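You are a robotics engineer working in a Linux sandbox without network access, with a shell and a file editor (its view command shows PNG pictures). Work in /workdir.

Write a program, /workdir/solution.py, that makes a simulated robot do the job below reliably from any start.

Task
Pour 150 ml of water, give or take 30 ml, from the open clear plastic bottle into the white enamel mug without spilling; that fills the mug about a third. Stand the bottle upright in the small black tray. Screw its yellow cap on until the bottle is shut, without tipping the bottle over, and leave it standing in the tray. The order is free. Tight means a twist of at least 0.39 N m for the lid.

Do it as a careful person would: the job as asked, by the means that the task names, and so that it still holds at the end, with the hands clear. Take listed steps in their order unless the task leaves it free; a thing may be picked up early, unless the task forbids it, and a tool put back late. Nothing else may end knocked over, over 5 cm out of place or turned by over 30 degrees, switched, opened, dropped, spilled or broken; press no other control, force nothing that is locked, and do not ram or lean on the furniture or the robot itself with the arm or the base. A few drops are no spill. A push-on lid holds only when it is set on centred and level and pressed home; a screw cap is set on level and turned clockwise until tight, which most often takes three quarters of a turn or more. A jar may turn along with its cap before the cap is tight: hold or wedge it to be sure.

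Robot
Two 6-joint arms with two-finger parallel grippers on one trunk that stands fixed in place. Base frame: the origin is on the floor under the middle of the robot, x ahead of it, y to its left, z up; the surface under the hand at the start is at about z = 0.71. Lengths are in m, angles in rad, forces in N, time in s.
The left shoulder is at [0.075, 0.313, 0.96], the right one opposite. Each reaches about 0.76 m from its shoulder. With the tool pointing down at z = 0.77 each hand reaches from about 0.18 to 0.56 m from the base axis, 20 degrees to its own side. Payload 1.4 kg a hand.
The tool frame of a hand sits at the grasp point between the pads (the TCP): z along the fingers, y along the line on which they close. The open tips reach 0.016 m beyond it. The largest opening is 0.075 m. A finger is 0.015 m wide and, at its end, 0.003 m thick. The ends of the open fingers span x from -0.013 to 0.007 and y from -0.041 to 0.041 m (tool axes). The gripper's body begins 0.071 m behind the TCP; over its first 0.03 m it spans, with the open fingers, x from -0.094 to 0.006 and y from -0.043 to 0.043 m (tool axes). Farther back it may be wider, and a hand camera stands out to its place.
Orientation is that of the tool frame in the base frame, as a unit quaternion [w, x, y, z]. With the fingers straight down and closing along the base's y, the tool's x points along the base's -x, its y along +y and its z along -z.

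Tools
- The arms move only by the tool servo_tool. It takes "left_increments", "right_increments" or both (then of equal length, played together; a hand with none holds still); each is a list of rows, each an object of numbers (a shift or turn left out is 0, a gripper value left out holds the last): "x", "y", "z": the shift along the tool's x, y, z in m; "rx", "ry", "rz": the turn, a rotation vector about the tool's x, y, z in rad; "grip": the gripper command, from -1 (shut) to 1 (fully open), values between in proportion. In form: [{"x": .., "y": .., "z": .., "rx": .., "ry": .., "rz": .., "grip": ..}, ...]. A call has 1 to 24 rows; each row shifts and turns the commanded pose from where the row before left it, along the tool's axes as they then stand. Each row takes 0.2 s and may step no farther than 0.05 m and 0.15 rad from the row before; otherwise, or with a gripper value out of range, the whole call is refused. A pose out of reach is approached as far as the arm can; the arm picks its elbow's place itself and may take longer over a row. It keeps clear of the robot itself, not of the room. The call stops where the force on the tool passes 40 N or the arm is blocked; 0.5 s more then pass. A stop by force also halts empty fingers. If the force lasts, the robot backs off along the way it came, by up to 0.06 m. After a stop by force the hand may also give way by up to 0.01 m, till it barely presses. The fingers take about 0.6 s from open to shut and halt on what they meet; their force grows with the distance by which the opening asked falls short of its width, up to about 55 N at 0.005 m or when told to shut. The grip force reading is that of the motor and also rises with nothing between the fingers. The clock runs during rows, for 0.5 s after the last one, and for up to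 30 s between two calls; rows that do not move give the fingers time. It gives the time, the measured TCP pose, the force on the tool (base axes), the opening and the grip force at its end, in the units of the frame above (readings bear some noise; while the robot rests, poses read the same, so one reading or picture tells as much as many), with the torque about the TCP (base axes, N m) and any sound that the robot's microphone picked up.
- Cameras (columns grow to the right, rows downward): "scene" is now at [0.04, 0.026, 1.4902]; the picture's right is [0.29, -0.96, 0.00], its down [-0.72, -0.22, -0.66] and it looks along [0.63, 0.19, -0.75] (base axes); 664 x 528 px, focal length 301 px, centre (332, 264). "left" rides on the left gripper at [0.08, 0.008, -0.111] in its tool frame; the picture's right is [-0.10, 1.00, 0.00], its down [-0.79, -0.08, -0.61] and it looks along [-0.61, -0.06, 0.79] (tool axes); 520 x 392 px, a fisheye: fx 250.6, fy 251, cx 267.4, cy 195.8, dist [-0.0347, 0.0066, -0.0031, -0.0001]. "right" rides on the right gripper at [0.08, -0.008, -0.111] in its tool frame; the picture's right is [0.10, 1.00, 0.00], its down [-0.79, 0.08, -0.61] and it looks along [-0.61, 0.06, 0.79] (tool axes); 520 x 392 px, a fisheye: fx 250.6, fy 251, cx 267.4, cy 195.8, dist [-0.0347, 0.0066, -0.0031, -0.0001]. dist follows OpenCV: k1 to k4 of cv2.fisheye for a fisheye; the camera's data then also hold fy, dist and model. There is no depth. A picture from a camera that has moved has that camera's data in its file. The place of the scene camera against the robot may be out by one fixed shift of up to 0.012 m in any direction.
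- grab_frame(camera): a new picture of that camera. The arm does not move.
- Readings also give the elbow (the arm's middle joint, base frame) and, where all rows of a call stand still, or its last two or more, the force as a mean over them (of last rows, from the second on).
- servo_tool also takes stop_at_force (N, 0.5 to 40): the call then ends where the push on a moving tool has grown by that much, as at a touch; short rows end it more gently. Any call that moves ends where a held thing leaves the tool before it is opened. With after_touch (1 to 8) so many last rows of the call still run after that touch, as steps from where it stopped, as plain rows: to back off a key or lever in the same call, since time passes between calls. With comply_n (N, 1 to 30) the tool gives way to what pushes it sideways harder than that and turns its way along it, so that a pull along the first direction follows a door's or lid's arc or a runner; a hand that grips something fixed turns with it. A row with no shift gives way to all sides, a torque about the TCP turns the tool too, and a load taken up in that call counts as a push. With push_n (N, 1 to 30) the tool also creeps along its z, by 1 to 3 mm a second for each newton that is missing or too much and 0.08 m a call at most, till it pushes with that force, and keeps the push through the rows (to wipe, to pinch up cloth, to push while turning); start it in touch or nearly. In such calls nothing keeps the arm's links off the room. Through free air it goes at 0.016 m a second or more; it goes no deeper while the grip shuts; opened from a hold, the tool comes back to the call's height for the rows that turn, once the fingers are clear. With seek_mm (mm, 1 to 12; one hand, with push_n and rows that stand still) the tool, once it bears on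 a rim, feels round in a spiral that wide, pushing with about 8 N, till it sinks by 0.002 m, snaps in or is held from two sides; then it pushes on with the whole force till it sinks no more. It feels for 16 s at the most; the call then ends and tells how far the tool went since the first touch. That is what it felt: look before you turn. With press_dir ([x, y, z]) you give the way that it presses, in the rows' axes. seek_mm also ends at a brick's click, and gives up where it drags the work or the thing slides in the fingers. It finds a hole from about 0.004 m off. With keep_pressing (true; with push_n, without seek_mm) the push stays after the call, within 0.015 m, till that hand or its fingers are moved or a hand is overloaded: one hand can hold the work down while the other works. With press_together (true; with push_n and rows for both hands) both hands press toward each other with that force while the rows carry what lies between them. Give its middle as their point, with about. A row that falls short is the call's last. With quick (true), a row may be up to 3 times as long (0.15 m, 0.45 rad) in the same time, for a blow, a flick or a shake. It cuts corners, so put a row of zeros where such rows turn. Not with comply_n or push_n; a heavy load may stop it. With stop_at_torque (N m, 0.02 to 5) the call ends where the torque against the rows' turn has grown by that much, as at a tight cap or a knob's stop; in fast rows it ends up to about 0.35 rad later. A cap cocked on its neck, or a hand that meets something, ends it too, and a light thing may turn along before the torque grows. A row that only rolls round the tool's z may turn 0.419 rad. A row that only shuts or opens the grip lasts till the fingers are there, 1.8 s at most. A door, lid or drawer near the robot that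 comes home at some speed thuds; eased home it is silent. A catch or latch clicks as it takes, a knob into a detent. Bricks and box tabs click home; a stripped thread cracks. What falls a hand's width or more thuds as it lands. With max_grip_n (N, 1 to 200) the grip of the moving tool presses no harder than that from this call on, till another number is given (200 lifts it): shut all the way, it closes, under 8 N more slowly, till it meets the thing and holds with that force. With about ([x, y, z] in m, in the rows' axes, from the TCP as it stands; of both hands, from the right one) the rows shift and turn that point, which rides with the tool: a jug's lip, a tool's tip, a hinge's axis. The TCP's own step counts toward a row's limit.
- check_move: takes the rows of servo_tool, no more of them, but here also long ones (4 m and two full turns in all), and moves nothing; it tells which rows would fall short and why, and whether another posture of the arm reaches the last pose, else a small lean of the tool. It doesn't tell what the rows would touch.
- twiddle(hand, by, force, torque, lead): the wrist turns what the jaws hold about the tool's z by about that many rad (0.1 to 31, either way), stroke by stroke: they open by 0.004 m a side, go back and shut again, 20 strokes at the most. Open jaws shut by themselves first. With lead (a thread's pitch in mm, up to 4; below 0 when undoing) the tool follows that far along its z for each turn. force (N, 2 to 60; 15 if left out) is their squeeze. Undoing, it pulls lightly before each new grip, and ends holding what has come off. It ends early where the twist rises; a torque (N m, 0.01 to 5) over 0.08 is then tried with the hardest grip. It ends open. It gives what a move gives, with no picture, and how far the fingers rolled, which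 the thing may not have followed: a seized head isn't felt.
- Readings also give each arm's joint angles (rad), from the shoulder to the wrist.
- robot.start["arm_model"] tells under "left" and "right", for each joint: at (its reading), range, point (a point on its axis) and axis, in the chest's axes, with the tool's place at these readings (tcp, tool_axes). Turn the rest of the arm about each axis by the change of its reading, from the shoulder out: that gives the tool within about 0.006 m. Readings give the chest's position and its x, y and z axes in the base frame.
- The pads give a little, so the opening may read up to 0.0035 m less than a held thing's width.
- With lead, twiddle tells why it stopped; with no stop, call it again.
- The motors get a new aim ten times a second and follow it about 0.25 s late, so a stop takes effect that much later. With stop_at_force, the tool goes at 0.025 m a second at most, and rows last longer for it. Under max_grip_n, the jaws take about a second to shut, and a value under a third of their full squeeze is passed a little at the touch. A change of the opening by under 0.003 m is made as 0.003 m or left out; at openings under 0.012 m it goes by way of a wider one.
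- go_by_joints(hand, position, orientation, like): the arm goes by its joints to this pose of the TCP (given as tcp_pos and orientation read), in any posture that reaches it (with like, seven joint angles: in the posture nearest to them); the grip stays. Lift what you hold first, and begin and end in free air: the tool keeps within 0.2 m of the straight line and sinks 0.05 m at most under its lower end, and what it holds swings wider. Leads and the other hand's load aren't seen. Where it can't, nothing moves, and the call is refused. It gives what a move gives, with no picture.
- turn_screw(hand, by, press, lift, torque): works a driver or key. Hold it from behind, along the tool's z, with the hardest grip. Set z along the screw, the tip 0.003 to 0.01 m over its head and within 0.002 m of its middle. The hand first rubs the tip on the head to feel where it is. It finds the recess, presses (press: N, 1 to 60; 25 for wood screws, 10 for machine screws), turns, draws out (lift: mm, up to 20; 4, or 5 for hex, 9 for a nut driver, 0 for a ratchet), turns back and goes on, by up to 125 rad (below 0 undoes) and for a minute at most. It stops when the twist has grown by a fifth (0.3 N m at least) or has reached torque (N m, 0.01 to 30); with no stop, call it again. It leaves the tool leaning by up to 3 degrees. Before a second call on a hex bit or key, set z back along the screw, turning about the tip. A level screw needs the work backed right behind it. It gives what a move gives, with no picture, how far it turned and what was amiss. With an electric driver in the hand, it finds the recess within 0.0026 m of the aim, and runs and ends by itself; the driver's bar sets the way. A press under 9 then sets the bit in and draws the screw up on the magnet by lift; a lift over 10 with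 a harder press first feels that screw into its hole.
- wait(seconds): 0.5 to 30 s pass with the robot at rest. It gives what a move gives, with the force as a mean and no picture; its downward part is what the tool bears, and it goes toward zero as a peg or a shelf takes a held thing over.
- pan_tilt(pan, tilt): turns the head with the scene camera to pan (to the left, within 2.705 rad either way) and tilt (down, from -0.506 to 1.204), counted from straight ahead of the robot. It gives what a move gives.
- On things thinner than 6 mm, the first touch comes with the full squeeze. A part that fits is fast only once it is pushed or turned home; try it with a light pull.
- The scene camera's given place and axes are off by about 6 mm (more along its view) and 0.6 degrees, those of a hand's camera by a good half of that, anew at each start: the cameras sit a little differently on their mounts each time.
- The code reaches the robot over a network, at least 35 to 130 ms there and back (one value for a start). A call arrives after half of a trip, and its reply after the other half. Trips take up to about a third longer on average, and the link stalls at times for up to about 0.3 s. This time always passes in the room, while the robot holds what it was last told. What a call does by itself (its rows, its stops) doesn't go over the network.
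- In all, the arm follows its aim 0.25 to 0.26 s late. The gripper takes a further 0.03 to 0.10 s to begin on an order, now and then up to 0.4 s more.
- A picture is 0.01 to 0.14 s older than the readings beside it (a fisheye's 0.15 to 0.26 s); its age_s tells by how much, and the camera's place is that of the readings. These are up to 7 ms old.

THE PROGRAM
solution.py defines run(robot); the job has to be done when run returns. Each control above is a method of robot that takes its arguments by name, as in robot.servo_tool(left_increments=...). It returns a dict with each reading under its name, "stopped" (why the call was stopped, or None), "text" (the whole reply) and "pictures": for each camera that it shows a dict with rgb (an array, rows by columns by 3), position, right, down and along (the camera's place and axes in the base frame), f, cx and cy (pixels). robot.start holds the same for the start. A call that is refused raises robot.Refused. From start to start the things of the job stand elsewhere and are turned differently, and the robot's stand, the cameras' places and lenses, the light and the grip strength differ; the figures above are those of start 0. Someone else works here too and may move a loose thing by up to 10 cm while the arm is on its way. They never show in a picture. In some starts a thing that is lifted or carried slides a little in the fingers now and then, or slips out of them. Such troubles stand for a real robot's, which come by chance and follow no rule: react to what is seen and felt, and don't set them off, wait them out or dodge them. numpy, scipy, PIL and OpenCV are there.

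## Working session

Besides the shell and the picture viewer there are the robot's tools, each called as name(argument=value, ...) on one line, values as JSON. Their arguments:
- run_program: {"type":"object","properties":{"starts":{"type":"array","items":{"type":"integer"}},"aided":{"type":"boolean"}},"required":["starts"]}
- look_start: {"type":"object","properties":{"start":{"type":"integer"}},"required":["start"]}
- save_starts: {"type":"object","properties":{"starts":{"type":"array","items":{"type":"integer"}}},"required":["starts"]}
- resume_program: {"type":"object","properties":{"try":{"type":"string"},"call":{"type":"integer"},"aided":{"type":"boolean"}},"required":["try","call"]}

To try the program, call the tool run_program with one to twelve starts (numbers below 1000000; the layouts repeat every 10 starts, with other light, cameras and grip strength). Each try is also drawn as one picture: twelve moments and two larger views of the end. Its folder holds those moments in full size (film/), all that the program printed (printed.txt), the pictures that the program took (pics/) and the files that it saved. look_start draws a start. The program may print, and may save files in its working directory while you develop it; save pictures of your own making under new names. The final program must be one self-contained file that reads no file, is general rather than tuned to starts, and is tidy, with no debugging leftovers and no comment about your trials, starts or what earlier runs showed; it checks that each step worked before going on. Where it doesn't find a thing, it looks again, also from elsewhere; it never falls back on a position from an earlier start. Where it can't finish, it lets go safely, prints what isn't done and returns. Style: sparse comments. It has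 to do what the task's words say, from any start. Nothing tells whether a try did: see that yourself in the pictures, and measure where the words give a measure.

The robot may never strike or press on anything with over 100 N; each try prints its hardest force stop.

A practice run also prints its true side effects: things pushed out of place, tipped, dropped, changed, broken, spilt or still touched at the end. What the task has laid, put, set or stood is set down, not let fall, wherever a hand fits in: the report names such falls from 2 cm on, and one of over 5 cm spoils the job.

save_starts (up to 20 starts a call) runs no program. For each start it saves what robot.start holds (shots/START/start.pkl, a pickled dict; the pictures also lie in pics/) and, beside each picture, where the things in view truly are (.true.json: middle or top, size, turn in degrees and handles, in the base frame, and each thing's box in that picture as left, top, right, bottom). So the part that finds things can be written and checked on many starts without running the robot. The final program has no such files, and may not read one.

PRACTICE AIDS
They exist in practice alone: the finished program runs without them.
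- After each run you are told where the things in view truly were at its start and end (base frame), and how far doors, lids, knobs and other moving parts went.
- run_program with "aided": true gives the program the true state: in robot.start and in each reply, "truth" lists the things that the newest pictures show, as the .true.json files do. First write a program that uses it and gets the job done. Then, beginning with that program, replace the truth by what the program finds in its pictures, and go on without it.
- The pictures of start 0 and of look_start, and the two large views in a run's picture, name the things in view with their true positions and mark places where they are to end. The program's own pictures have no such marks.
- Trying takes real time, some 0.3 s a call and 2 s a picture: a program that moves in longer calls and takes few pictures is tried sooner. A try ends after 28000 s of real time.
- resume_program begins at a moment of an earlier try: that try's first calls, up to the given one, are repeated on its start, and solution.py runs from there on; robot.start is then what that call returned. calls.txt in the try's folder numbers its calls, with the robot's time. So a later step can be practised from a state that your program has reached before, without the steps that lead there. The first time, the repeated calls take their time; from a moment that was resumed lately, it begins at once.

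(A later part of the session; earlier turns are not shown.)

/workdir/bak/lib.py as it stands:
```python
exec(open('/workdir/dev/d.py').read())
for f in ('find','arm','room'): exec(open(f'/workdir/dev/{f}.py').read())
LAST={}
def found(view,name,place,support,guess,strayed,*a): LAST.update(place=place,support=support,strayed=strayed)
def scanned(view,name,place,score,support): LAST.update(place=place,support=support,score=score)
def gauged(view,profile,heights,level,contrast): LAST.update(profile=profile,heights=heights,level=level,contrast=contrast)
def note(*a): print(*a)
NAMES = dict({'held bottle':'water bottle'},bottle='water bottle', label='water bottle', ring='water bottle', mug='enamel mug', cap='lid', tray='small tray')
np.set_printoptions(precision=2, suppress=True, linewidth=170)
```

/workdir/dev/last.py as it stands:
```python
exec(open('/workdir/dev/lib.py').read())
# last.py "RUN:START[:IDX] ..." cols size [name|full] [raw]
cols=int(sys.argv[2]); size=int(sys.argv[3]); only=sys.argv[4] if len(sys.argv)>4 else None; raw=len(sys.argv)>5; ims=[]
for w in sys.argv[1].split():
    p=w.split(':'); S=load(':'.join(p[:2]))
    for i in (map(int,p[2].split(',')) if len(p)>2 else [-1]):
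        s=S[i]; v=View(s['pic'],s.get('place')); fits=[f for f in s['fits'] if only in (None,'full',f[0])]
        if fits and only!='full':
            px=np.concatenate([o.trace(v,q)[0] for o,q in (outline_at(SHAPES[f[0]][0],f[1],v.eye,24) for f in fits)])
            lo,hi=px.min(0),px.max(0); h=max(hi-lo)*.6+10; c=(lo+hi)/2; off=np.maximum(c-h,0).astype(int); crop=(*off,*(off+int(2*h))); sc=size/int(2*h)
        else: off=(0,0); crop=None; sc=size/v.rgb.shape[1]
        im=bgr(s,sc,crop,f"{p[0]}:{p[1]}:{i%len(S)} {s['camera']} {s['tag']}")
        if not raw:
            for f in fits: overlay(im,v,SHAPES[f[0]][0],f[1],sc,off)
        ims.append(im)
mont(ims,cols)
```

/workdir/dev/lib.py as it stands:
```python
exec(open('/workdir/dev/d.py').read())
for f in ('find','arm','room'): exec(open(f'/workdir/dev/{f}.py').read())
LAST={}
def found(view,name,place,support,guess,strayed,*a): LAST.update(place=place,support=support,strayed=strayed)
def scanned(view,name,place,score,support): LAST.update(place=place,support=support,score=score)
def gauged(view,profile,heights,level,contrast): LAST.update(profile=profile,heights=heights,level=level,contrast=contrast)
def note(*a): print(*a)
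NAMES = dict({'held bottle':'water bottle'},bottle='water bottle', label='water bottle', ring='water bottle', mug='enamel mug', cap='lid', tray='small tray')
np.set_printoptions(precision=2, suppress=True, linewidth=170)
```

run_program(starts=[1,2,5,6,8,9], aided=true)

```text
start 1: the program ran to its end; ended at 449 s after 359 calls; force stops 0; side effects: none; picture: runs/026_start1/film.png
truly, at the start (base frame, m): water bottle middle [0.521, 0.209, 0.816], turned -91.0 degrees; enamel mug middle [0.72, -0.045, 0.75], turned -90.0 degrees; small tray middle [0.523, 0.005, 0.725], turned 9.0 degrees; scrap scale tare button middle [0.479, -0.27, 0.729], slid to -0.0 (shut 0.0, open 0.002); finished copper bundle middle [0.55, -0.41, 0.737], turned -105.0 degrees; scrap scale middle [0.565, -0.215, 0.719], turned -90.0 degrees; copper bin middle [0.57, -0.405, 0.752], turned -90.0 degrees; finished copper bundle middle [0.635, -0.4, 0.737], turned -80.0 degrees; plastic bin middle [0.57, -0.575, 0.752], turned -90.0 degrees; copper wire ball middle [0.471, 0.537, 0.728], turned -62.0 degrees; plain winding frame middle [0.55, 0.631, 0.791], turned -53.0 degrees
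truly, at the end (base frame, m): water bottle middle [0.52, 0.012, 0.82], turned -126.0 degrees; enamel mug middle [0.72, -0.045, 0.75], turned -90.0 degrees; small tray middle [0.521, 0.003, 0.725], turned 9.0 degrees; scrap scale tare button middle [0.479, -0.27, 0.729], slid to -0.0 (shut 0.0, open 0.002); finished copper bundle middle [0.55, -0.41, 0.737], turned -105.0 degrees; copper wire ball middle [0.471, 0.537, 0.728], turned -62.0 degrees; copper bin middle [0.57, -0.405, 0.752], turned -90.0 degrees; plastic bin middle [0.57, -0.575, 0.752], turned -90.0 degrees; plain winding frame middle [0.55, 0.631, 0.791], turned -53.0 degrees; finished copper bundle middle [0.635, -0.4, 0.737], turned -80.0 degrees; scrap scale middle [0.565, -0.215, 0.719], turned -90.0 degrees; lid middle [0.52, 0.012, 0.924], turned 13.0 degrees; copper wire middle [0.607, 0.594, 0.771]; nearly stripped stator middle [0.583, 0.656, 0.791], turned -53.0 degrees
truly, parts that move: scrap scale tare button slides from 0 (shut) to 2 (open) mm: -0 at the start, -0 to -0 on the way, -0 at the end; pliers handle turns from 0 (shut) to 32 (open) degrees: 0 at the start, 0 to 0 on the way, 0 at the end
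Trouble: the fingers do not get to the cap.
Done: about 146 ml are in the mug and the shut bottle stands in the tray.

start 2: the program ran to its end; ended at 186 s after 122 calls; force stops 0; side effects: none; picture: runs/026_start2/film.png
truly, at the start (base frame, m): water bottle middle [0.524, 0.126, 0.816], turned 86.0 degrees; enamel mug middle [0.618, -0.137, 0.75], turned 88.0 degrees; small tray middle [0.473, -0.071, 0.725], turned -105.0 degrees; scrap scale tare button middle [0.429, -0.37, 0.729], slid to -0.0 (shut 0.0, open 0.002); scrap scale middle [0.515, -0.315, 0.719], turned -90.0 degrees; finished copper bundle middle [0.5, -0.51, 0.737], turned -105.0 degrees; copper bin middle [0.52, -0.505, 0.752], turned -90.0 degrees; finished copper bundle middle [0.585, -0.5, 0.737], turned -80.0 degrees; lid middle [0.62, -0.02, 0.716], turned -90.0 degrees; pliers handle middle [0.769, -0.262, 0.721], turned to 0.0 degrees (shut 0.0, open 32.0); plastic bin middle [0.52, -0.675, 0.752], turned -90.0 degrees; copper wire ball middle [0.421, 0.437, 0.728], turned -62.0 degrees; combination pliers middle [0.815, -0.272, 0.72], turned -138.0 degrees
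truly, at the end (base frame, m): water bottle middle [0.531, 0.12, 0.816], turned 55.0 degrees; enamel mug middle [0.618, -0.137, 0.75], turned 88.0 degrees; small tray middle [0.473, -0.071, 0.725], turned -105.0 degrees; copper wire ball middle [0.421, 0.437, 0.728], turned -62.0 degrees; scrap scale tare button middle [0.429, -0.37, 0.729], slid to -0.0 (shut 0.0, open 0.002); plain winding frame middle [0.5, 0.531, 0.791], turned -53.0 degrees; finished copper bundle middle [0.5, -0.51, 0.737], turned -105.0 degrees; nearly stripped stator middle [0.533, 0.556, 0.791], turned -53.0 degrees; copper wire middle [0.557, 0.494, 0.771]; copper bin middle [0.52, -0.505, 0.752], turned -90.0 degrees; scrap scale middle [0.515, -0.315, 0.719], turned -90.0 degrees; terminal winding frame middle [0.566, 0.581, 0.792], turned -53.0 degrees; finished copper bundle middle [0.585, -0.5, 0.737], turned -80.0 degrees; plastic bin middle [0.52, -0.675, 0.752], turned -90.0 degrees
truly, parts that move: scrap scale tare button slides from 0 (shut) to 2 (open) mm: -0 at the start, -0 to -0 on the way, -0 at the end; pliers handle turns from 0 (shut) to 32 (open) degrees: 0 at the start, 0 to 0 on the way, 0 at the end
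Trouble: cannot see the bottle over the tray.
Trouble: cannot see the bottle over the tray.
Trouble: cannot see the bottle over the tray.
Trouble: cannot see the bottle over the tray.
Trouble: cannot see the bottle over the tray.
Trouble: cannot see the bottle over the tray.
Trouble: cannot see the bottle over the tray.
Trouble: cannot see the bottle over the tray.
Not done: pour the water; screw the cap on; stand the bottle in the tray.

start 5: the program ran to its end; ended at 548 s after 453 calls; force stops 0; side effects: none; picture: runs/026_start5/film.png
truly, at the start (base frame, m): water bottle middle [0.547, 0.179, 0.816], turned -58.0 degrees; enamel mug middle [0.72, -0.145, 0.75], turned -90.0 degrees; small tray middle [0.527, 0.026, 0.725], turned -75.0 degrees; scrap scale tare button middle [0.479, -0.37, 0.729], slid to -0.0 (shut 0.0, open 0.002); scrap scale middle [0.565, -0.315, 0.719], turned -90.0 degrees; finished copper bundle middle [0.55, -0.51, 0.737], turned -105.0 degrees; copper bin middle [0.57, -0.505, 0.752], turned -90.0 degrees; finished copper bundle middle [0.635, -0.5, 0.737], turned -80.0 degrees; lid middle [0.67, -0.02, 0.716], turned -90.0 degrees; copper wire ball middle [0.471, 0.437, 0.728], turned -62.0 degrees; plastic bin middle [0.57, -0.675, 0.752], turned -90.0 degrees
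truly, at the end (base frame, m): water bottle middle [0.528, 0.028, 0.82], turned -124.0 degrees; enamel mug middle [0.72, -0.145, 0.75], turned -90.0 degrees; small tray middle [0.529, 0.02, 0.725], turned -75.0 degrees; scrap scale tare button middle [0.479, -0.37, 0.729], slid to -0.0 (shut 0.0, open 0.002); copper wire ball middle [0.471, 0.437, 0.728], turned -62.0 degrees; plain winding frame middle [0.55, 0.531, 0.791], turned -53.0 degrees; finished copper bundle middle [0.55, -0.51, 0.737], turned -105.0 degrees; nearly stripped stator middle [0.583, 0.556, 0.791], turned -53.0 degrees; copper bin middle [0.57, -0.505, 0.752], turned -90.0 degrees; scrap scale middle [0.565, -0.315, 0.719], turned -90.0 degrees; copper wire middle [0.607, 0.494, 0.771]; terminal winding frame middle [0.616, 0.581, 0.792], turned -53.0 degrees; lid middle [0.528, 0.028, 0.924], turned 3.0 degrees; finished copper bundle middle [0.635, -0.5, 0.737], turned -80.0 degrees
truly, parts that move: scrap scale tare button slides from 0 (shut) to 2 (open) mm: -0 at the start, -0 to -0 on the way, -0 at the end; pliers handle turns from 0 (shut) to 32 (open) degrees: 0 at the start, 0 to 0 on the way, 0 at the end
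Trouble: the right camera does not see the bottle where it should be.
Trouble: cannot see the cap over the neck.
Trouble: the fingers did not close on the cap.
Done: about 160 ml are in the mug and the shut bottle stands in the tray.

start 6: the program ran to its end; ended at 297 s after 210 calls; force stops 0; side effects: none; picture: runs/026_start6/film.png
truly, at the start (base frame, m): water bottle middle [0.453, 0.178, 0.816], turned -29.0 degrees; enamel mug middle [0.607, -0.116, 0.75], turned -77.0 degrees; small tray middle [0.486, 0.049, 0.725], turned -175.0 degrees; scrap scale tare button middle [0.429, -0.37, 0.729], slid to -0.0 (shut 0.0, open 0.002); scrap scale middle [0.515, -0.315, 0.719], turned -90.0 degrees; finished copper bundle middle [0.5, -0.51, 0.737], turned -105.0 degrees; copper bin middle [0.52, -0.505, 0.752], turned -90.0 degrees; finished copper bundle middle [0.585, -0.5, 0.737], turned -80.0 degrees; copper wire ball middle [0.421, 0.437, 0.728], turned -62.0 degrees; plain winding frame middle [0.5, 0.531, 0.791], turned -53.0 degrees; nearly stripped stator middle [0.533, 0.556, 0.791], turned -53.0 degrees; lid middle [0.62, -0.02, 0.716], turned -90.0 degrees; pliers handle middle [0.769, -0.262, 0.721], turned to 0.0 degrees (shut 0.0, open 32.0); terminal winding frame middle [0.566, 0.581, 0.792], turned -53.0 degrees; copper wire middle [0.557, 0.494, 0.771]; plastic bin middle [0.52, -0.675, 0.752], turned -90.0 degrees
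truly, at the end (base frame, m): water bottle middle [0.492, 0.053, 0.82], turned -50.0 degrees; enamel mug middle [0.607, -0.116, 0.75], turned -77.0 degrees; small tray middle [0.486, 0.049, 0.725], turned -175.0 degrees; scrap scale tare button middle [0.429, -0.37, 0.729], slid to -0.0 (shut 0.0, open 0.002); copper wire ball middle [0.421, 0.437, 0.728], turned -62.0 degrees; plain winding frame middle [0.5, 0.531, 0.791], turned -53.0 degrees; finished copper bundle middle [0.5, -0.51, 0.737], turned -105.0 degrees; copper bin middle [0.52, -0.505, 0.752], turned -90.0 degrees; scrap scale middle [0.515, -0.315, 0.719], turned -90.0 degrees; nearly stripped stator middle [0.533, 0.556, 0.791], turned -53.0 degrees; copper wire middle [0.557, 0.494, 0.771]; terminal winding frame middle [0.566, 0.581, 0.792], turned -53.0 degrees; finished copper bundle middle [0.585, -0.5, 0.737], turned -80.0 degrees; plastic bin middle [0.52, -0.675, 0.752], turned -90.0 degrees
truly, parts that move: scrap scale tare button slides from 0 (shut) to 2 (open) mm: -0 at the start, -0 to -0 on the way, -0 at the end; pliers handle turns from 0 (shut) to 32 (open) degrees: 0 at the start, 0 to 0 on the way, 0 at the end
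Trouble: the cap seems to have been moved.
Trouble: the left camera does not see the cap where it should be.
Trouble: the left camera does not see the cap where it should be.
Trouble: the left camera does not see the cap where it should be.
Trouble: the left camera does not see the cap where it should be.
Trouble: the left camera does not see the cap where it should be.
Not done: screw the cap on; stand the bottle in the tray.

start 8: the program ran to its end; ended at 370 s after 314 calls; force stops 0; side effects: none; picture: runs/026_start8/film.png
truly, at the start (base frame, m): water bottle middle [0.533, 0.135, 0.816], turned -18.0 degrees; enamel mug middle [0.72, -0.095, 0.75], turned -90.0 degrees; small tray middle [0.543, -0.087, 0.725], turned -7.0 degrees; scrap scale tare button middle [0.479, -0.32, 0.729], slid to -0.0 (shut 0.0, open 0.002); scrap scale middle [0.565, -0.265, 0.719], turned -90.0 degrees; finished copper bundle middle [0.55, -0.46, 0.737], turned -105.0 degrees; copper bin middle [0.57, -0.455, 0.752], turned -90.0 degrees; finished copper bundle middle [0.635, -0.45, 0.737], turned -80.0 degrees; copper wire ball middle [0.471, 0.487, 0.728], turned -62.0 degrees; plastic bin middle [0.57, -0.625, 0.752], turned -90.0 degrees; plain winding frame middle [0.55, 0.581, 0.791], turned -53.0 degrees; nearly stripped stator middle [0.583, 0.606, 0.791], turned -53.0 degrees; copper wire middle [0.607, 0.544, 0.771]
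truly, at the end (base frame, m): water bottle middle [0.55, -0.086, 0.82], turned -157.0 degrees; enamel mug middle [0.72, -0.095, 0.75], turned -90.0 degrees; small tray middle [0.545, -0.088, 0.725], turned -7.0 degrees; scrap scale tare button middle [0.479, -0.32, 0.729], slid to -0.0 (shut 0.0, open 0.002); copper wire ball middle [0.471, 0.487, 0.728], turned -62.0 degrees; finished copper bundle middle [0.55, -0.46, 0.737], turned -105.0 degrees; plain winding frame middle [0.55, 0.581, 0.791], turned -53.0 degrees; copper bin middle [0.57, -0.455, 0.752], turned -90.0 degrees; lid middle [0.55, -0.086, 0.924], turned 15.0 degrees; nearly stripped stator middle [0.583, 0.606, 0.791], turned -53.0 degrees; scrap scale middle [0.565, -0.265, 0.719], turned -90.0 degrees; copper wire middle [0.607, 0.544, 0.771]; finished copper bundle middle [0.635, -0.45, 0.737], turned -80.0 degrees; terminal winding frame middle [0.616, 0.631, 0.792], turned -53.0 degrees; plastic bin middle [0.57, -0.625, 0.752], turned -90.0 degrees
truly, parts that move: scrap scale tare button slides from 0 (shut) to 2 (open) mm: -0 at the start, -0 to -0 on the way, -0 at the end; pliers handle turns from 0 (shut) to 32 (open) degrees: 0 at the start, 0 to 0 on the way, 0 at the end
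Done: about 143 ml are in the mug and the shut bottle stands in the tray.

start 9: the program ran to its end; ended at 503 s after 414 calls; force stops 0; side effects: none; picture: runs/026_start9/film.png
truly, at the start (base frame, m): water bottle middle [0.555, 0.235, 0.816], turned 69.0 degrees; enamel mug middle [0.72, -0.045, 0.75], turned -90.0 degrees; small tray middle [0.495, -0.004, 0.725], turned 94.0 degrees; scrap scale tare button middle [0.479, -0.27, 0.729], slid to -0.0 (shut 0.0, open 0.002); finished copper bundle middle [0.55, -0.41, 0.737], turned -105.0 degrees; scrap scale middle [0.565, -0.215, 0.719], turned -90.0 degrees; copper bin middle [0.57, -0.405, 0.752], turned -90.0 degrees; finished copper bundle middle [0.635, -0.4, 0.737], turned -80.0 degrees; plastic bin middle [0.57, -0.575, 0.752], turned -90.0 degrees; copper wire ball middle [0.471, 0.537, 0.728], turned -62.0 degrees
truly, at the end (base frame, m): water bottle middle [0.471, 0.003, 0.82], turned 42.0 degrees; enamel mug middle [0.72, -0.045, 0.75], turned -90.0 degrees; small tray middle [0.493, -0.008, 0.725], turned 94.0 degrees; scrap scale tare button middle [0.479, -0.27, 0.729], slid to -0.0 (shut 0.0, open 0.002); copper wire ball middle [0.471, 0.537, 0.728], turned -62.0 degrees; finished copper bundle middle [0.55, -0.41, 0.737], turned -105.0 degrees; copper bin middle [0.57, -0.405, 0.752], turned -90.0 degrees; plain winding frame middle [0.55, 0.631, 0.791], turned -53.0 degrees; lid middle [0.471, 0.003, 0.924], turned 15.0 degrees; plastic bin middle [0.57, -0.575, 0.752], turned -90.0 degrees; copper wire middle [0.607, 0.594, 0.771]; finished copper bundle middle [0.635, -0.4, 0.737], turned -80.0 degrees; scrap scale middle [0.565, -0.215,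 0.719], turned -90.0 degrees; nearly stripped stator middle [0.583, 0.656, 0.791], turned -53.0 degrees
truly, parts that move: scrap scale tare button slides from 0 (shut) to 2 (open) mm: -0 at the start, -0 to -0 on the way, -0 at the end; pliers handle turns from 0 (shut) to 32 (open) degrees: 0 at the start, 0 to 0 on the way, 0 at the end
Trouble: the bottle seems to have been moved.
Trouble: the fingers do not get to the cap.
Done: about 160 ml are in the mug and the shut bottle stands in the tray.
```

```bash
cd /workdir && grep -v "level\|mount" runs/026_start2/log.txt | cut -c1-170 | head -50; echo; grep -v "level\|mount\|  mug\|tilt\|volume" runs/026_start6/log.txt | cut -c1-170 | sed -n '1,200p' | grep -n -A40 "cap plans" | head -60
```

```text
[9s c4 p0]   scan tray [486.09 -74.81] score 0.29 [0.51 1.   0.67 1.  ] err [13.09 -3.81]
[9s c4 p0]   scan bottle [541.85 126.74] score 0.42 [0.89 0.16 0.89 0.66] err [17.85  0.74]
[9s c4 p0]   scan mug [ 633.69 -159.36] score 0.53 [0.62 0.61 0.85] err [ 15.69 -22.36]
[9s c4 p0] plans [('left', np.float64(0.028), np.float64(-0.006)), ('right', np.float64(0.007), np.float64(0.02))]
[21s c8 p1]   bottle [528.09 124.53 832.53] moved [-13.76  -2.22  -7.47] sup [0.68 1.   1.   0.95] stray 0.3
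[21s c8 p1] align left [10.04  4.58 -2.55] [-2.68  2.99]
[24s c11 p2]   bottle [542.58 127.67 841.56] moved [0.73 0.93 1.56] sup [0.63 1.   0.79 0.66] stray 0.1
[24s c11 p2] align left [11.09  2.41  1.57] [-1.18  1.94]
[28s c15 p3]   label [541.74 127.62 801.01] moved [-0.1   0.87  1.01] sup [0.86 1.   0.66] stray 0.1
[30s c16 p3] gripped left [546.71 127.81 817.42] err [ 0.91  0.45 -0.58] W 0.30 lead 7 w 0.0592 ('true', [0.524, 0.125, 0.817], 0)
[34s c20 p4]   held bottle [541.62 127.55 831.22] moved [ 0.22 -0.39  0.11] sup [0.85 0.99 0.62] stray 0.0
[34s c20 p4]     in hand [  4.51   0.43 106.38] [-0.26  0.84  0.32]
[38s c22 p4] lifted left [519.1  139.18 916.79] err [0.94 0.32 0.5 ] W 4.78 lead 35 w 0.0589 ('true', [0.497, 0.137, 0.914], 1)
[41s c25 p5]   held bottle [473.4  224.29 934.54] moved [-0.1   0.1  -0.19] sup [0.7  0.98 0.67] stray 0.0
[41s c25 p5]     in hand [  4.63   0.4  106.55] [-0.27  0.99  0.39]
[42s c27 p6]   scan tray [486.11 -74.89] score 0.30 [0.5  1.   0.62 1.  ] err [13.11 -3.89]
[42s c27 p6]   scan mug [ 633.68 -159.48] score 0.53 [0.63 0.66 0.84] err [ 15.68 -22.48]
[42s c28 p7]   ring [ 452.49  234.88 1041.81] moved [-4.63  4.27  0.08] sup [0.82] stray 0.1
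[42s c28 p7] align left [6.45 6.67 1.65] [-1.18  1.94]
[48s c30 p8]   ring [ 483.75  -84.83 1018.91] moved [-3.24 -8.26  0.06] sup [0.85] stray 0.6
[48s c30 p8] align left [ 3.22 -1.59  1.71] [-1.18  1.94]
[48s c30 p8]   tray [485.78 -75.6  725.06] moved [-0.32 -0.71  0.06] sup [0.17 0.1  0.1  0.17] stray 0.1
[48s c30 p8] TROUBLE cannot see the bottle over the tray
[53s c33 p9]   held bottle [464.39 221.6  930.28] moved [ 0.04 -0.05 -0.  ] sup [0.69 1.   0.67] stray 0.0
[53s c33 p9]     in hand [  4.57   0.44 106.56] [-0.28  0.98  0.43]
[55s c35 p10]   scan tray [486.11 -74.95] score 0.29 [0.5  1.   0.54 1.  ] err [13.11 -3.95]
[55s c35 p10]   scan mug [ 633.93 -159.28] score 0.53 [0.66 0.67 0.86] err [ 15.93 -22.28]
[55s c35 p10] plans [('left', 0.03, np.float64(-0.003)), ('right', np.float64(0.003), np.float64(0.02))]
[59s c38 p11]   held bottle [461.54 218.44 928.27] moved [-0.03 -0.01  0.  ] sup [0.71 0.99 0.68] stray 0.0
[59s c38 p11]     in hand [  4.59   0.45 106.56] [-0.28  0.97  0.4 ]
[61s c40 p12]   scan tray [486.08 -74.92] score 0.30 [0.5  1.   0.54 1.  ] err [13.08 -3.92]
[61s c40 p12]   scan mug [ 633.53 -159.4 ] score 0.52 [0.61 0.61 0.84] err [ 15.53 -22.4 ]
[61s c41 p13]   ring [ 450.22  234.88 1035.77] moved [3.4  9.57 0.1 ] sup [0.81] stray 0.2
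[61s c41 p13] align left [6.61 7.98 1.81] [-1.18  1.94]
[67s c43 p14]   ring [ 481.72  -85.15 1018.06] moved [ -4.56 -10.33   0.04] sup [0.8] stray 0.7
[67s c43 p14] align left [ 2.05 -2.35  1.85] [-1.18  1.94]
[67s c43 p14]   tray [486.03 -74.79 725.03] moved [-0.05  0.14  0.03] sup [0.14 0.08 0.07 0.17] stray 0.0
[67s c43 p14] TROUBLE cannot see the bottle over the tray
[71s c46 p15]   held bottle [461.73 221.65 919.69] moved [ 0.35 -0.16 -4.25] sup [0.72 1.   0.62] stray 0.2
[71s c46 p15]     in hand [  4.87   0.33 110.8 ] [-0.21  0.71  0.1 ]
[73s c48 p16]   scan tray [486.11 -74.93] score 0.29 [0.5  1.   0.54 1.  ] err [13.11 -3.93]
[73s c48 p16]   scan mug [ 633.86 -159.15] score 0.53 [0.65 0.63 0.86] err [ 15.86 -22.15]
[73s c48 p16] plans [('left', 0.03, np.float64(-0.003)), ('right', np.float64(0.004), np.float64(0.02))]
[77s c51 p17]   held bottle [461.06 217.78 932.08] moved [-0.02 -0.02 -0.01] sup [0.73 1.   0.63] stray 0.0
[77s c51 p17]     in hand [  4.88   0.33 110.8 ] [-0.2   0.72  0.05]
[79s c53 p18]   scan tray [486.08 -74.92] score 0.29 [0.5  1.   0.58 1.  ] err [13.08 -3.92]
[79s c53 p18]   scan mug [ 633.91 -159.17] score 0.52 [0.65 0.62 0.86] err [ 15.91 -22.17]
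[79s c54 p19]   ring [ 448.89  234.47 1039.63] moved [ 3.54 10.24  0.11] sup [0.84] stray 0.3
[79s c54 p19] align left [5.59 7.9  1.96] [-1.18  1.94]
[85s c56 p20]   ring [ 480.37  -83.71 1017.81] moved [-3.93 -9.88  0.  ] sup [0.84] stray 0.7

25:[106s c103 p39] cap plans [(0.004, 0, False), (-0.004, 0, True), (-0.019, 1, False), (-0.017, 1, True)]
26-[111s c106 p40]   held bottle [487.6  227.33 928.78] moved [ 0.04 -0.02  0.08] sup [0.84 1.   0.6 ] stray 0.0
27-[111s c106 p40]     in hand [  2.61   0.24 114.4 ] [-0.82 -1.03 -0.29]
28-[112s c108 p41]   scan tray [504.11  61.05] score 0.30 [1.   0.38 1.   0.83] err [18.11 12.05]
29-[112s c108 p41]   scan mug [623.92 -90.73] score 0.53 [0.79 0.65 0.82] err [16.92 25.27]
30-[112s c109 p42]   ring [ 464.17  239.01 1036.05] moved [-7.62  5.05  0.03] sup [0.74] stray 0.2
31-[112s c109 p42] align left [20.97 11.21  3.15] [3.66 2.11]
32-[117s c111 p43]   ring [ 506.96   55.07 1014.58] moved [ 3.34 -5.64  0.02] sup [0.47] stray 0.4
33-[117s c111 p43] align left [24.31  5.58  3.16] [3.66 2.11]
34-[117s c111 p43]   tray [503.94  58.73 724.98] moved [-0.18 -2.32 -0.02] sup [0.26 0.27 1.   0.5 ] stray 0.3
35-[118s c113 p44]   held bottle [507.27  54.58 905.46] moved [ 0.06 -0.02 -0.04] sup [0.87 1.   0.65] stray 0.0
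36-[118s c113 p44]     in hand [  2.52   0.28 114.44] [-0.84 -0.98 -0.23]
37-[120s c114 p44] over tray left [505.79  63.12 877.91] err [-0.86  1.88 -0.03] W 2.94 lead 32 w 0.0586 ('true', [0.488, 0.055, 0.869], 1)
38-[122s c115 p44] over tray left [505.91  61.1  842.59] err [-0.73 -0.14 -0.35] W 2.94 lead 39 w 0.0586 ('true', [0.488, 0.054, 0.833], 1)
39-[126s c118 p44] down left [507.09  57.64 828.94] err [-0.6  -1.67 -0.4 ] W 0.24 lead 12 w 0.0586 ('true', [0.491, 0.052, 0.821], 1)
40-[139s c126 p45]   scan tray [504.06  60.74] score 0.22 [0.31 0.39 1.   0.83] err [18.06 11.74]
41-[139s c126 p45]   scan bottle [513.82  62.98] score 0.69 [0.88 0.8  0.75 1.  ] err [21.82  9.98]
42-[139s c126 p45]   scan mug [624.06 -90.92] score 0.52 [0.77 0.67 0.83] err [17.06 25.08]
43-[139s c126 p45]   scan cap [642.03  -8.87] score 0.79 [0.99 0.97 0.84] None None
44-[139s c126 p45] cap grip -0.0013872583940507514 -75.24808474092424 37.0
45-[150s c129 p46]   cap [628.61 -21.87 710.85] moved [-13.42 -13.    -5.15] sup [0.77 0.96 0.6 ] stray 0.3
46-[150s c129 p46] align left [37.74 18.58  8.31] [3.66 2.11]
47-[150s c129 p46] TROUBLE the cap seems to have been moved
48-[156s c132 p47]   scan tray [504.06  60.64] score 0.22 [0.31 0.4  0.96 0.83] err [18.06 11.64]
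49-[156s c132 p47]   scan bottle [513.81  63.  ] score 0.69 [0.88 0.8  0.75 1.  ] err [21.81 10.  ]
50-[156s c132 p47]   scan mug [624.1  -90.86] score 0.52 [0.78 0.66 0.82] err [17.1  25.14]
51-[156s c132 p47]   scan cap [642.03  -8.83] score 0.79 [1.   0.96 0.85] None None
52:[156s c132 p47] cap plans [(-0.011, 0, False), (-0.011, 0, True), (-0.019, 1, False), (-0.023, 1, True)]
53-[156s c132 p47] cap grip -0.010891944008304285 -68.05390400929649 37.0
54-[168s c135 p48]   cap [606.49 -28.33 707.5 ] moved [-35.54 -19.5   -8.5 ] sup [0.76 0.89 0.59] stray 0.9
55-[168s c135 p48] align left [35.54 19.5   8.5 ] [3.66 2.11]
56-[168s c135 p48] cap grip 0.001210724532215329 -76.83088440975578 40.0
57-[171s c138 p49]   cap [640.09  -8.65 715.4 ] moved [-1.94  0.17 -0.6 ] sup [0.77 0.91 0.59] stray 0.1
58-[171s c138 p49] align left [37.48 19.33  9.1 ] [3.66 2.11]
59-[174s c141 p50]   cap [643.71  -6.09 721.21] moved [1.68 2.74 5.21] sup [0.29 0.67 0.19] stray 0.4
60-[178s c145 p50] TROUBLE the left camera does not see the cap where it should be
61-[184s c148 p51]   scan tray [504.07  60.79] score 0.23 [0.31 0.39 0.96 0.79] err [18.07 11.79]
62-[184s c148 p51]   scan bottle [513.78  63.02] score 0.69 [0.88 0.81 0.75 1.  ] err [21.78 10.02]
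63-[184s c148 p51]   scan mug [624.06 -90.93] score 0.51 [0.75 0.65 0.82] err [17.06 25.07]
64-[184s c148 p51]   scan cap [642.01  -8.87] score 0.79 [1.   0.97 0.85] None None
65:[184s c148 p51] cap plans [(0.005, 0, False), (-0.003, 0, True), (-0.019, 1, False), (-0.023, 1, True)]
66-[184s c148 p51] cap grip 0.003308174314569371 -76.9116773431499 40.0
67-[196s c151 p52]   cap [642.51  -8.31 715.42] moved [ 0.5   0.56 -0.58] sup [0.71 0.85 0.62] stray 0.0
68-[196s c151 p52] align left [36.98 18.77  9.68] [3.66 2.11]
69-[196s c151 p52] cap grip 0.0031400710879975653 -76.8451187790828 40.0
70-[199s c154 p53]   cap [642.91  -5.11 717.3 ] moved [0.9  3.76 1.3 ] sup [0.81 0.85 0.56] stray 0.2
71-[199s c154 p53] align left [36.08 15.01  8.38] [3.66 2.11]
72-[202s c157 p54]   cap [641.78 -10.65 720.61] moved [-0.22 -1.78  4.61] sup [0.34 0.53 0.09] stray 0.4
73-[206s c161 p54] TROUBLE the left camera does not see the cap where it should be
74-[213s c164 p55]   scan tray [504.08  60.7 ] score 0.23 [0.31 0.39 0.96 0.83] err [18.08 11.7 ]
75-[213s c164 p55]   scan bottle [513.8   62.99] score 0.69 [0.87 0.8  0.75 1.  ] err [21.8   9.99]
76-[213s c164 p55]   scan mug [624.   -90.91] score 0.51 [0.77 0.66 0.83] err [17.   25.09]
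77-[213s c164 p55]   scan cap [642.    -8.84] score 0.79 [1.   0.97 0.84] None None
78:[213s c164 p55] cap plans [(0.005, 0, False), (-0.003, 0, True), (-0.019, 1, False), (-0.023, 1, True)]
79-[213s c164 p55] cap grip 0.0024381171586301716 -76.51055698732058 40.0
80-[225s c167 p56]   cap [641.72 -13.16 714.17] moved [-0.29 -4.32 -1.83] sup [0.76 0.91 0.57] stray 0.1
81-[225s c167 p56] align left [36.36 19.33 10.22] [3.66 2.11]
82-[225s c167 p56] cap grip 0.0025210842297434585 -76.8582484300268 40.0
83-[228s c170 p57]   cap [640.4   -7.61 717.96] moved [-1.6   1.23  1.96] sup [0.79 0.93 0.57] stray 0.1
84-[228s c170 p57] align left [37.96 18.1   8.25] [3.66 2.11]
```

```bash
cd /workdir && python3 dev/last.py "026:6:49,50,54" 3 420 && cp dev/m0.png dev/m1.png && python3 dev/last.py "026:6:45,49,50 026:2:8" 2 660 full raw
```

```text
(no output)
```

View /workdir/dev/m1.png

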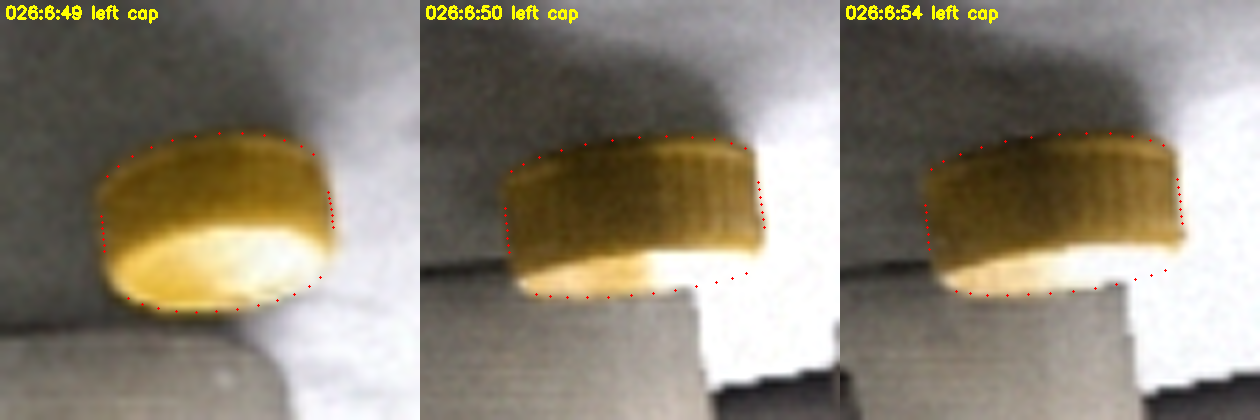

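View /workdir/dev/m0.png

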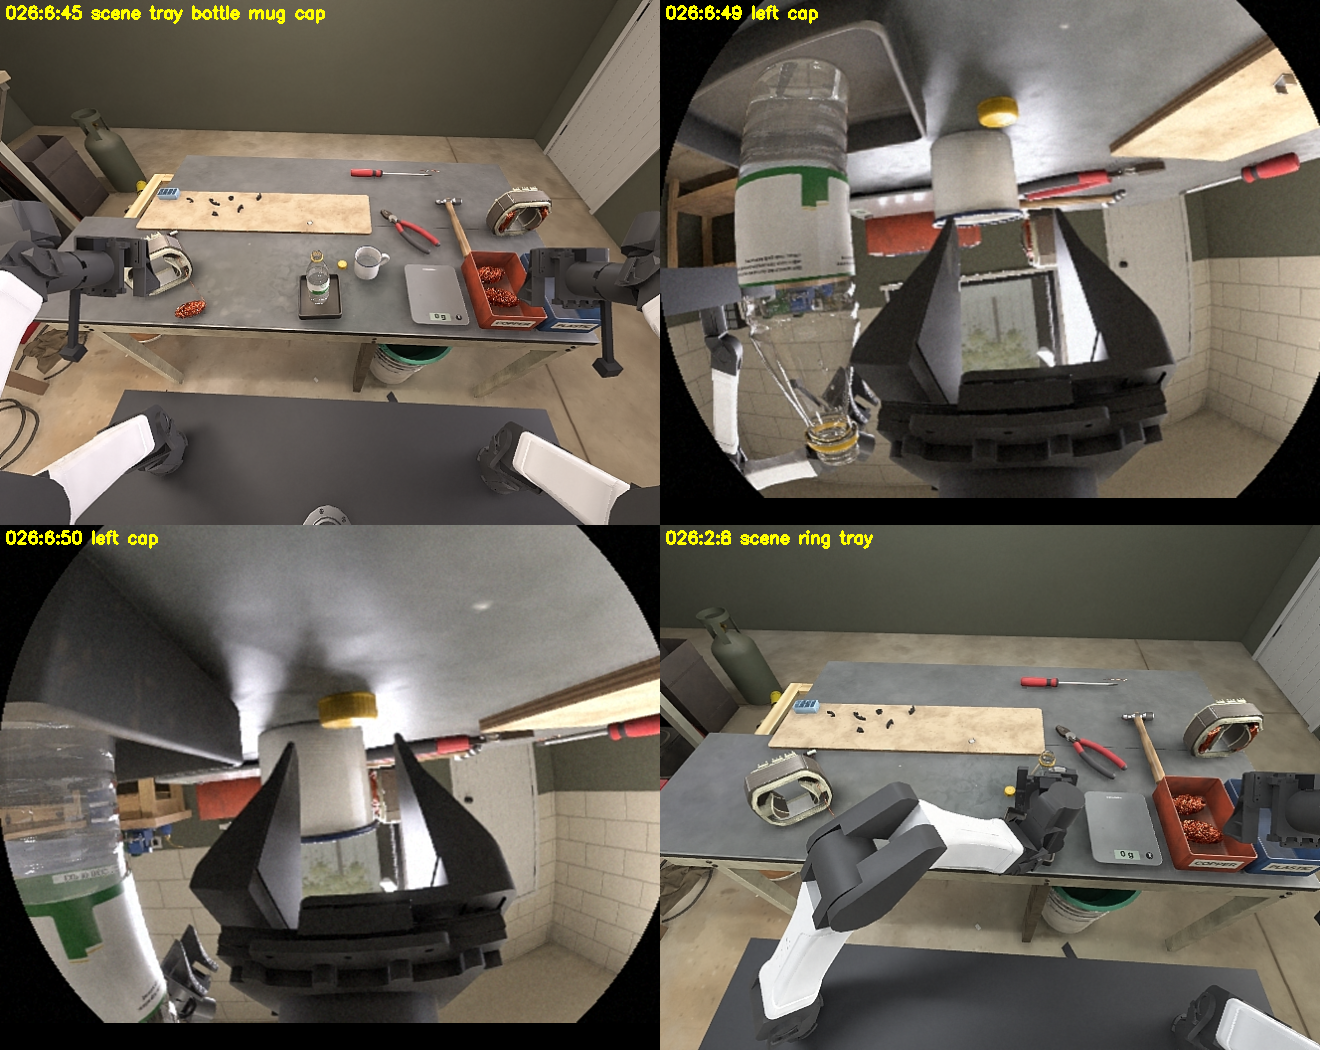

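```bash
cd /workdir && for s in 1 5 9; do echo "== $s"; grep -v "level\|mount\|  mug\|tilt\|volume\|scan" runs/026_start$s/log.txt | cut -c1-170 | grep -B9 -A1 "TROUBLE"; done
```

```text
== 1
[287s c226 p71]   ring [529.62  31.03 912.54] moved [2.94 0.76 0.09] sup [0.8] stray 0.4
[287s c226 p71] seat [ 4.32 -1.62] h 207.2 z 939.5 ('true', array([-0.93, -2.03]), 206, 1, 1)
[287s c226 p71] screw 20 T 0.1 ex -0.10 hold -0.05 w 0.0304 z 939.5
[289s c227 p71] screw 30 T 0.1 ex -0.10 hold 0.0 w 0.0304 z 939.9
[290s c228 p71] screw 40 T 0.11 ex -0.09 hold -0.05 w 0.0304 z 939.6
[291s c229 p71] screw 50 T 0.05 ex -0.05 hold -0.04 w 0.0304 z 939.4
[292s c230 p71] screw 60 T 0.09 ex -0.01 hold 0.04 w 0.0304 z 939.2
[298s c235 p72]   cap [526.14  32.42 925.34] moved [-4.39 -0.86 -1.44] sup [0.67 0.59 0.24] stray 1.0
[301s c239 p73]   cap [528.42  34.19 925.5 ] moved [2.28 1.77 0.16] sup [0.53 0.59 0.08] stray 0.4
[321s c251 p73] TROUBLE the fingers do not get to the cap
[322s c253 p74] screwing 0.04554395102393195 68.83692828823948 -2.5322327154897613 59.99999999999999
== 5
[230s c194 p65]   cap [670.34 -12.74 722.25] moved [0.35 2.11 1.55] sup [0.7  0.92 0.81] stray 0.3
[232s c198 p66]   cap [671.26 -11.97 721.91] moved [ 0.98  0.8  -0.34] sup [0.62 0.84 0.79] stray 0.1
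[234s c199 p66] cap gripped right [663.31 -16.02 732.47] err [-1.46 -0.67 -2.65] W 0.19 lead 11 w 0.0306 ('true', [0.525, 0.037, 0.82], 0)
[236s c202 p67]   cap [653.71 -20.64 732.94] moved [3.9  1.67 2.32] sup [0.84 0.89 0.59] stray 0.3
[236s c202 p67]     cap in hand [ 4.23 -0.1   2.42] [ 0.88 -0.37  0.02]
[243s c206 p68] screwing 0.047043951023931954 -47.49154674484083 83.5542358272115 59.99999999999999
[252s c209 p69]   bottle [521.98  44.63 846.03] moved [-7.78  3.1   2.53] sup [0.96 1.   0.92 0.98] stray 0.2
[252s c209 p69] align right [-23.34 -18.96 -20.45] [-5.21 15.58]
[254s c212 p70]   bottle [545.65  50.5  867.14] moved [15.9   8.98 23.64] sup [1.   0.97 0.96 0.88] stray 2.0
[254s c212 p70] TROUBLE the right camera does not see the bottle where it should be
[262s c216 p71] screwing 0.046293951023931953 -56.06992797928466 74.6172879454671 59.99999999999999
--
[317s c262 p84]   ring [520.47  50.51 912.38] moved [-0.1   5.03 -3.21] sup [0.86] stray 0.6
[317s c262 p84] seat [ 6.71 -0.42] h 224.0 z 955.2 ('true', array([0.43, 2.19]), 221, 15, 0)
[323s c267 p85]   cap [512.63  39.76 940.72] moved [-0.09 -0.61 -0.07] sup [1.   0.98 0.9 ] stray 0.3
[323s c267 p85]     cap in hand [ 3.67 -0.36  2.36] [-0.13 -1.22 -0.  ]
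[323s c267 p85]   ring [520.69  44.48 915.74] moved [ 0.12 -0.99  0.15] sup [0.89] stray 0.1
[323s c267 p85] seat [ 6.79 -6.57] h 217.7 z 951.6 ('true', array([ 3.79, -6.22]), 216, 7, 0)
[328s c271 p86]   cap [506.19  37.85 948.67] moved [-0.09 -0.15  0.02] sup [1.   0.96 0.96] stray 0.1
[328s c271 p86]     cap in hand [ 3.51 -0.31  2.37] [-0.15 -1.25 -0.  ]
[328s c271 p86]   ring [520.57  45.47 915.6 ] moved [0. 0. 0.] sup [0.] stray 0.0
[346s c279 p86] TROUBLE cannot see the cap over the neck
[347s c281 p87] screwing 0.031827375442039806 -48.07279849389415 56.24843975030524 40.0
--
[402s c327 p99]   cap [519.71  33.23 928.  ] moved [-2.84 -4.12  2.47] sup [0.5  0.7  0.97] stray 1.6
[406s c330 p99] cap gripped right [515.43  30.01 935.04] err [-0.94  1.84 -1.71] W 0.34 lead 9 w 0.0304 ('true', [0.528, 0.035, 0.821], 0)
[407s c332 p99] screw 50 T 0.09 ex 0.03 hold 0.04 w 0.0304 z 935.6
[408s c333 p99] screw 60 T 0.09 ex 0.01 hold 0.02 w 0.0304 z 935.5
[409s c334 p99] screw 70 T 0.11 ex 0.02 hold -0.01 w 0.0304 z 935.4
[410s c335 p99] screw 80 T 0.11 ex 0.02 hold 0.02 w 0.0304 z 934.8
[415s c340 p100]   cap [523.13  36.59 924.89] moved [ 2.15 -5.91  1.35] sup [0.73 0.32 0.99] stray 1.0
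[418s c344 p101]   cap [521.41  32.19 926.73] moved [-1.73 -4.42  1.85] sup [0.5  0.79 1.  ] stray 1.2
[421s c347 p101] cap gripped right [512.09  18.96 935.67] err [-3.57 -3.86 -2.33] W 1.69 lead 15 w 0.0035 ('true', [0.531, 0.04, 0.821], 1)
[441s c358 p101] TROUBLE the fingers did not close on the cap
[442s c360 p102] screwing 0.04554395102393195 -64.72178505246427 66.19034691835776 59.99999999999999
== 9
[8s c4 p0] plans [('left', np.float64(0.028), np.float64(-0.021)), ('right', np.float64(-0.031), np.float64(-0.004))]
[20s c8 p1]   bottle [544.69 226.58 860.5 ] moved [-27.87 -10.32  20.5 ] sup [0.53 0.99 0.9  0.96] stray 0.7
[20s c8 p1] align left [35.8   4.15 -4.5 ] [ 4.45 -0.22]
[20s c8 p1] TROUBLE the bottle seems to have been moved
[28s c12 p2] plans [('left', np.float64(0.028), np.float64(-0.021)), ('right', np.float64(-0.031), np.float64(-0.004))]
--
[334s c279 p87] cap gripped left [491.43  11.59 936.8 ] err [-0.23 -0.33  0.19] W 0.09 lead 15 w 0.0303 ('true', [0.473, 0.009, 0.821], 2)
[336s c281 p87] screw 70 T 0.11 ex 0.01 hold 0.01 w 0.0303 z 936.8
[337s c282 p87] screw 80 T 0.07 ex -0.04 hold -0.02 w 0.0303 z 937.1
[338s c283 p87] screw 90 T 0.09 ex -0.01 hold -0.07 w 0.0303 z 937.2
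[339s c284 p87] screw 100 T 0.17 ex 0.08 hold -0.06 w 0.0303 z 936.4
[340s c285 p87] screw 110 T 0.08 ex -0.02 hold -0.01 w 0.0303 z 935.7
[341s c286 p87] screw 120 T 0.14 ex 0.05 hold -0.02 w 0.0303 z 935.8
[347s c291 p88]   cap [493.48  10.55 924.45] moved [-2.42  1.68  0.03] sup [0.73 0.81 0.25] stray 0.4
[350s c295 p89]   cap [494.23  10.84 925.11] moved [0.75 0.3  0.66] sup [0.73 0.77 0.25] stray 0.4
[372s c308 p89] TROUBLE the fingers do not get to the cap
[389s c316 p92] screwing 0.04467769957259284 62.87900193159902 -6.826334560763554 59.99999999999999
```

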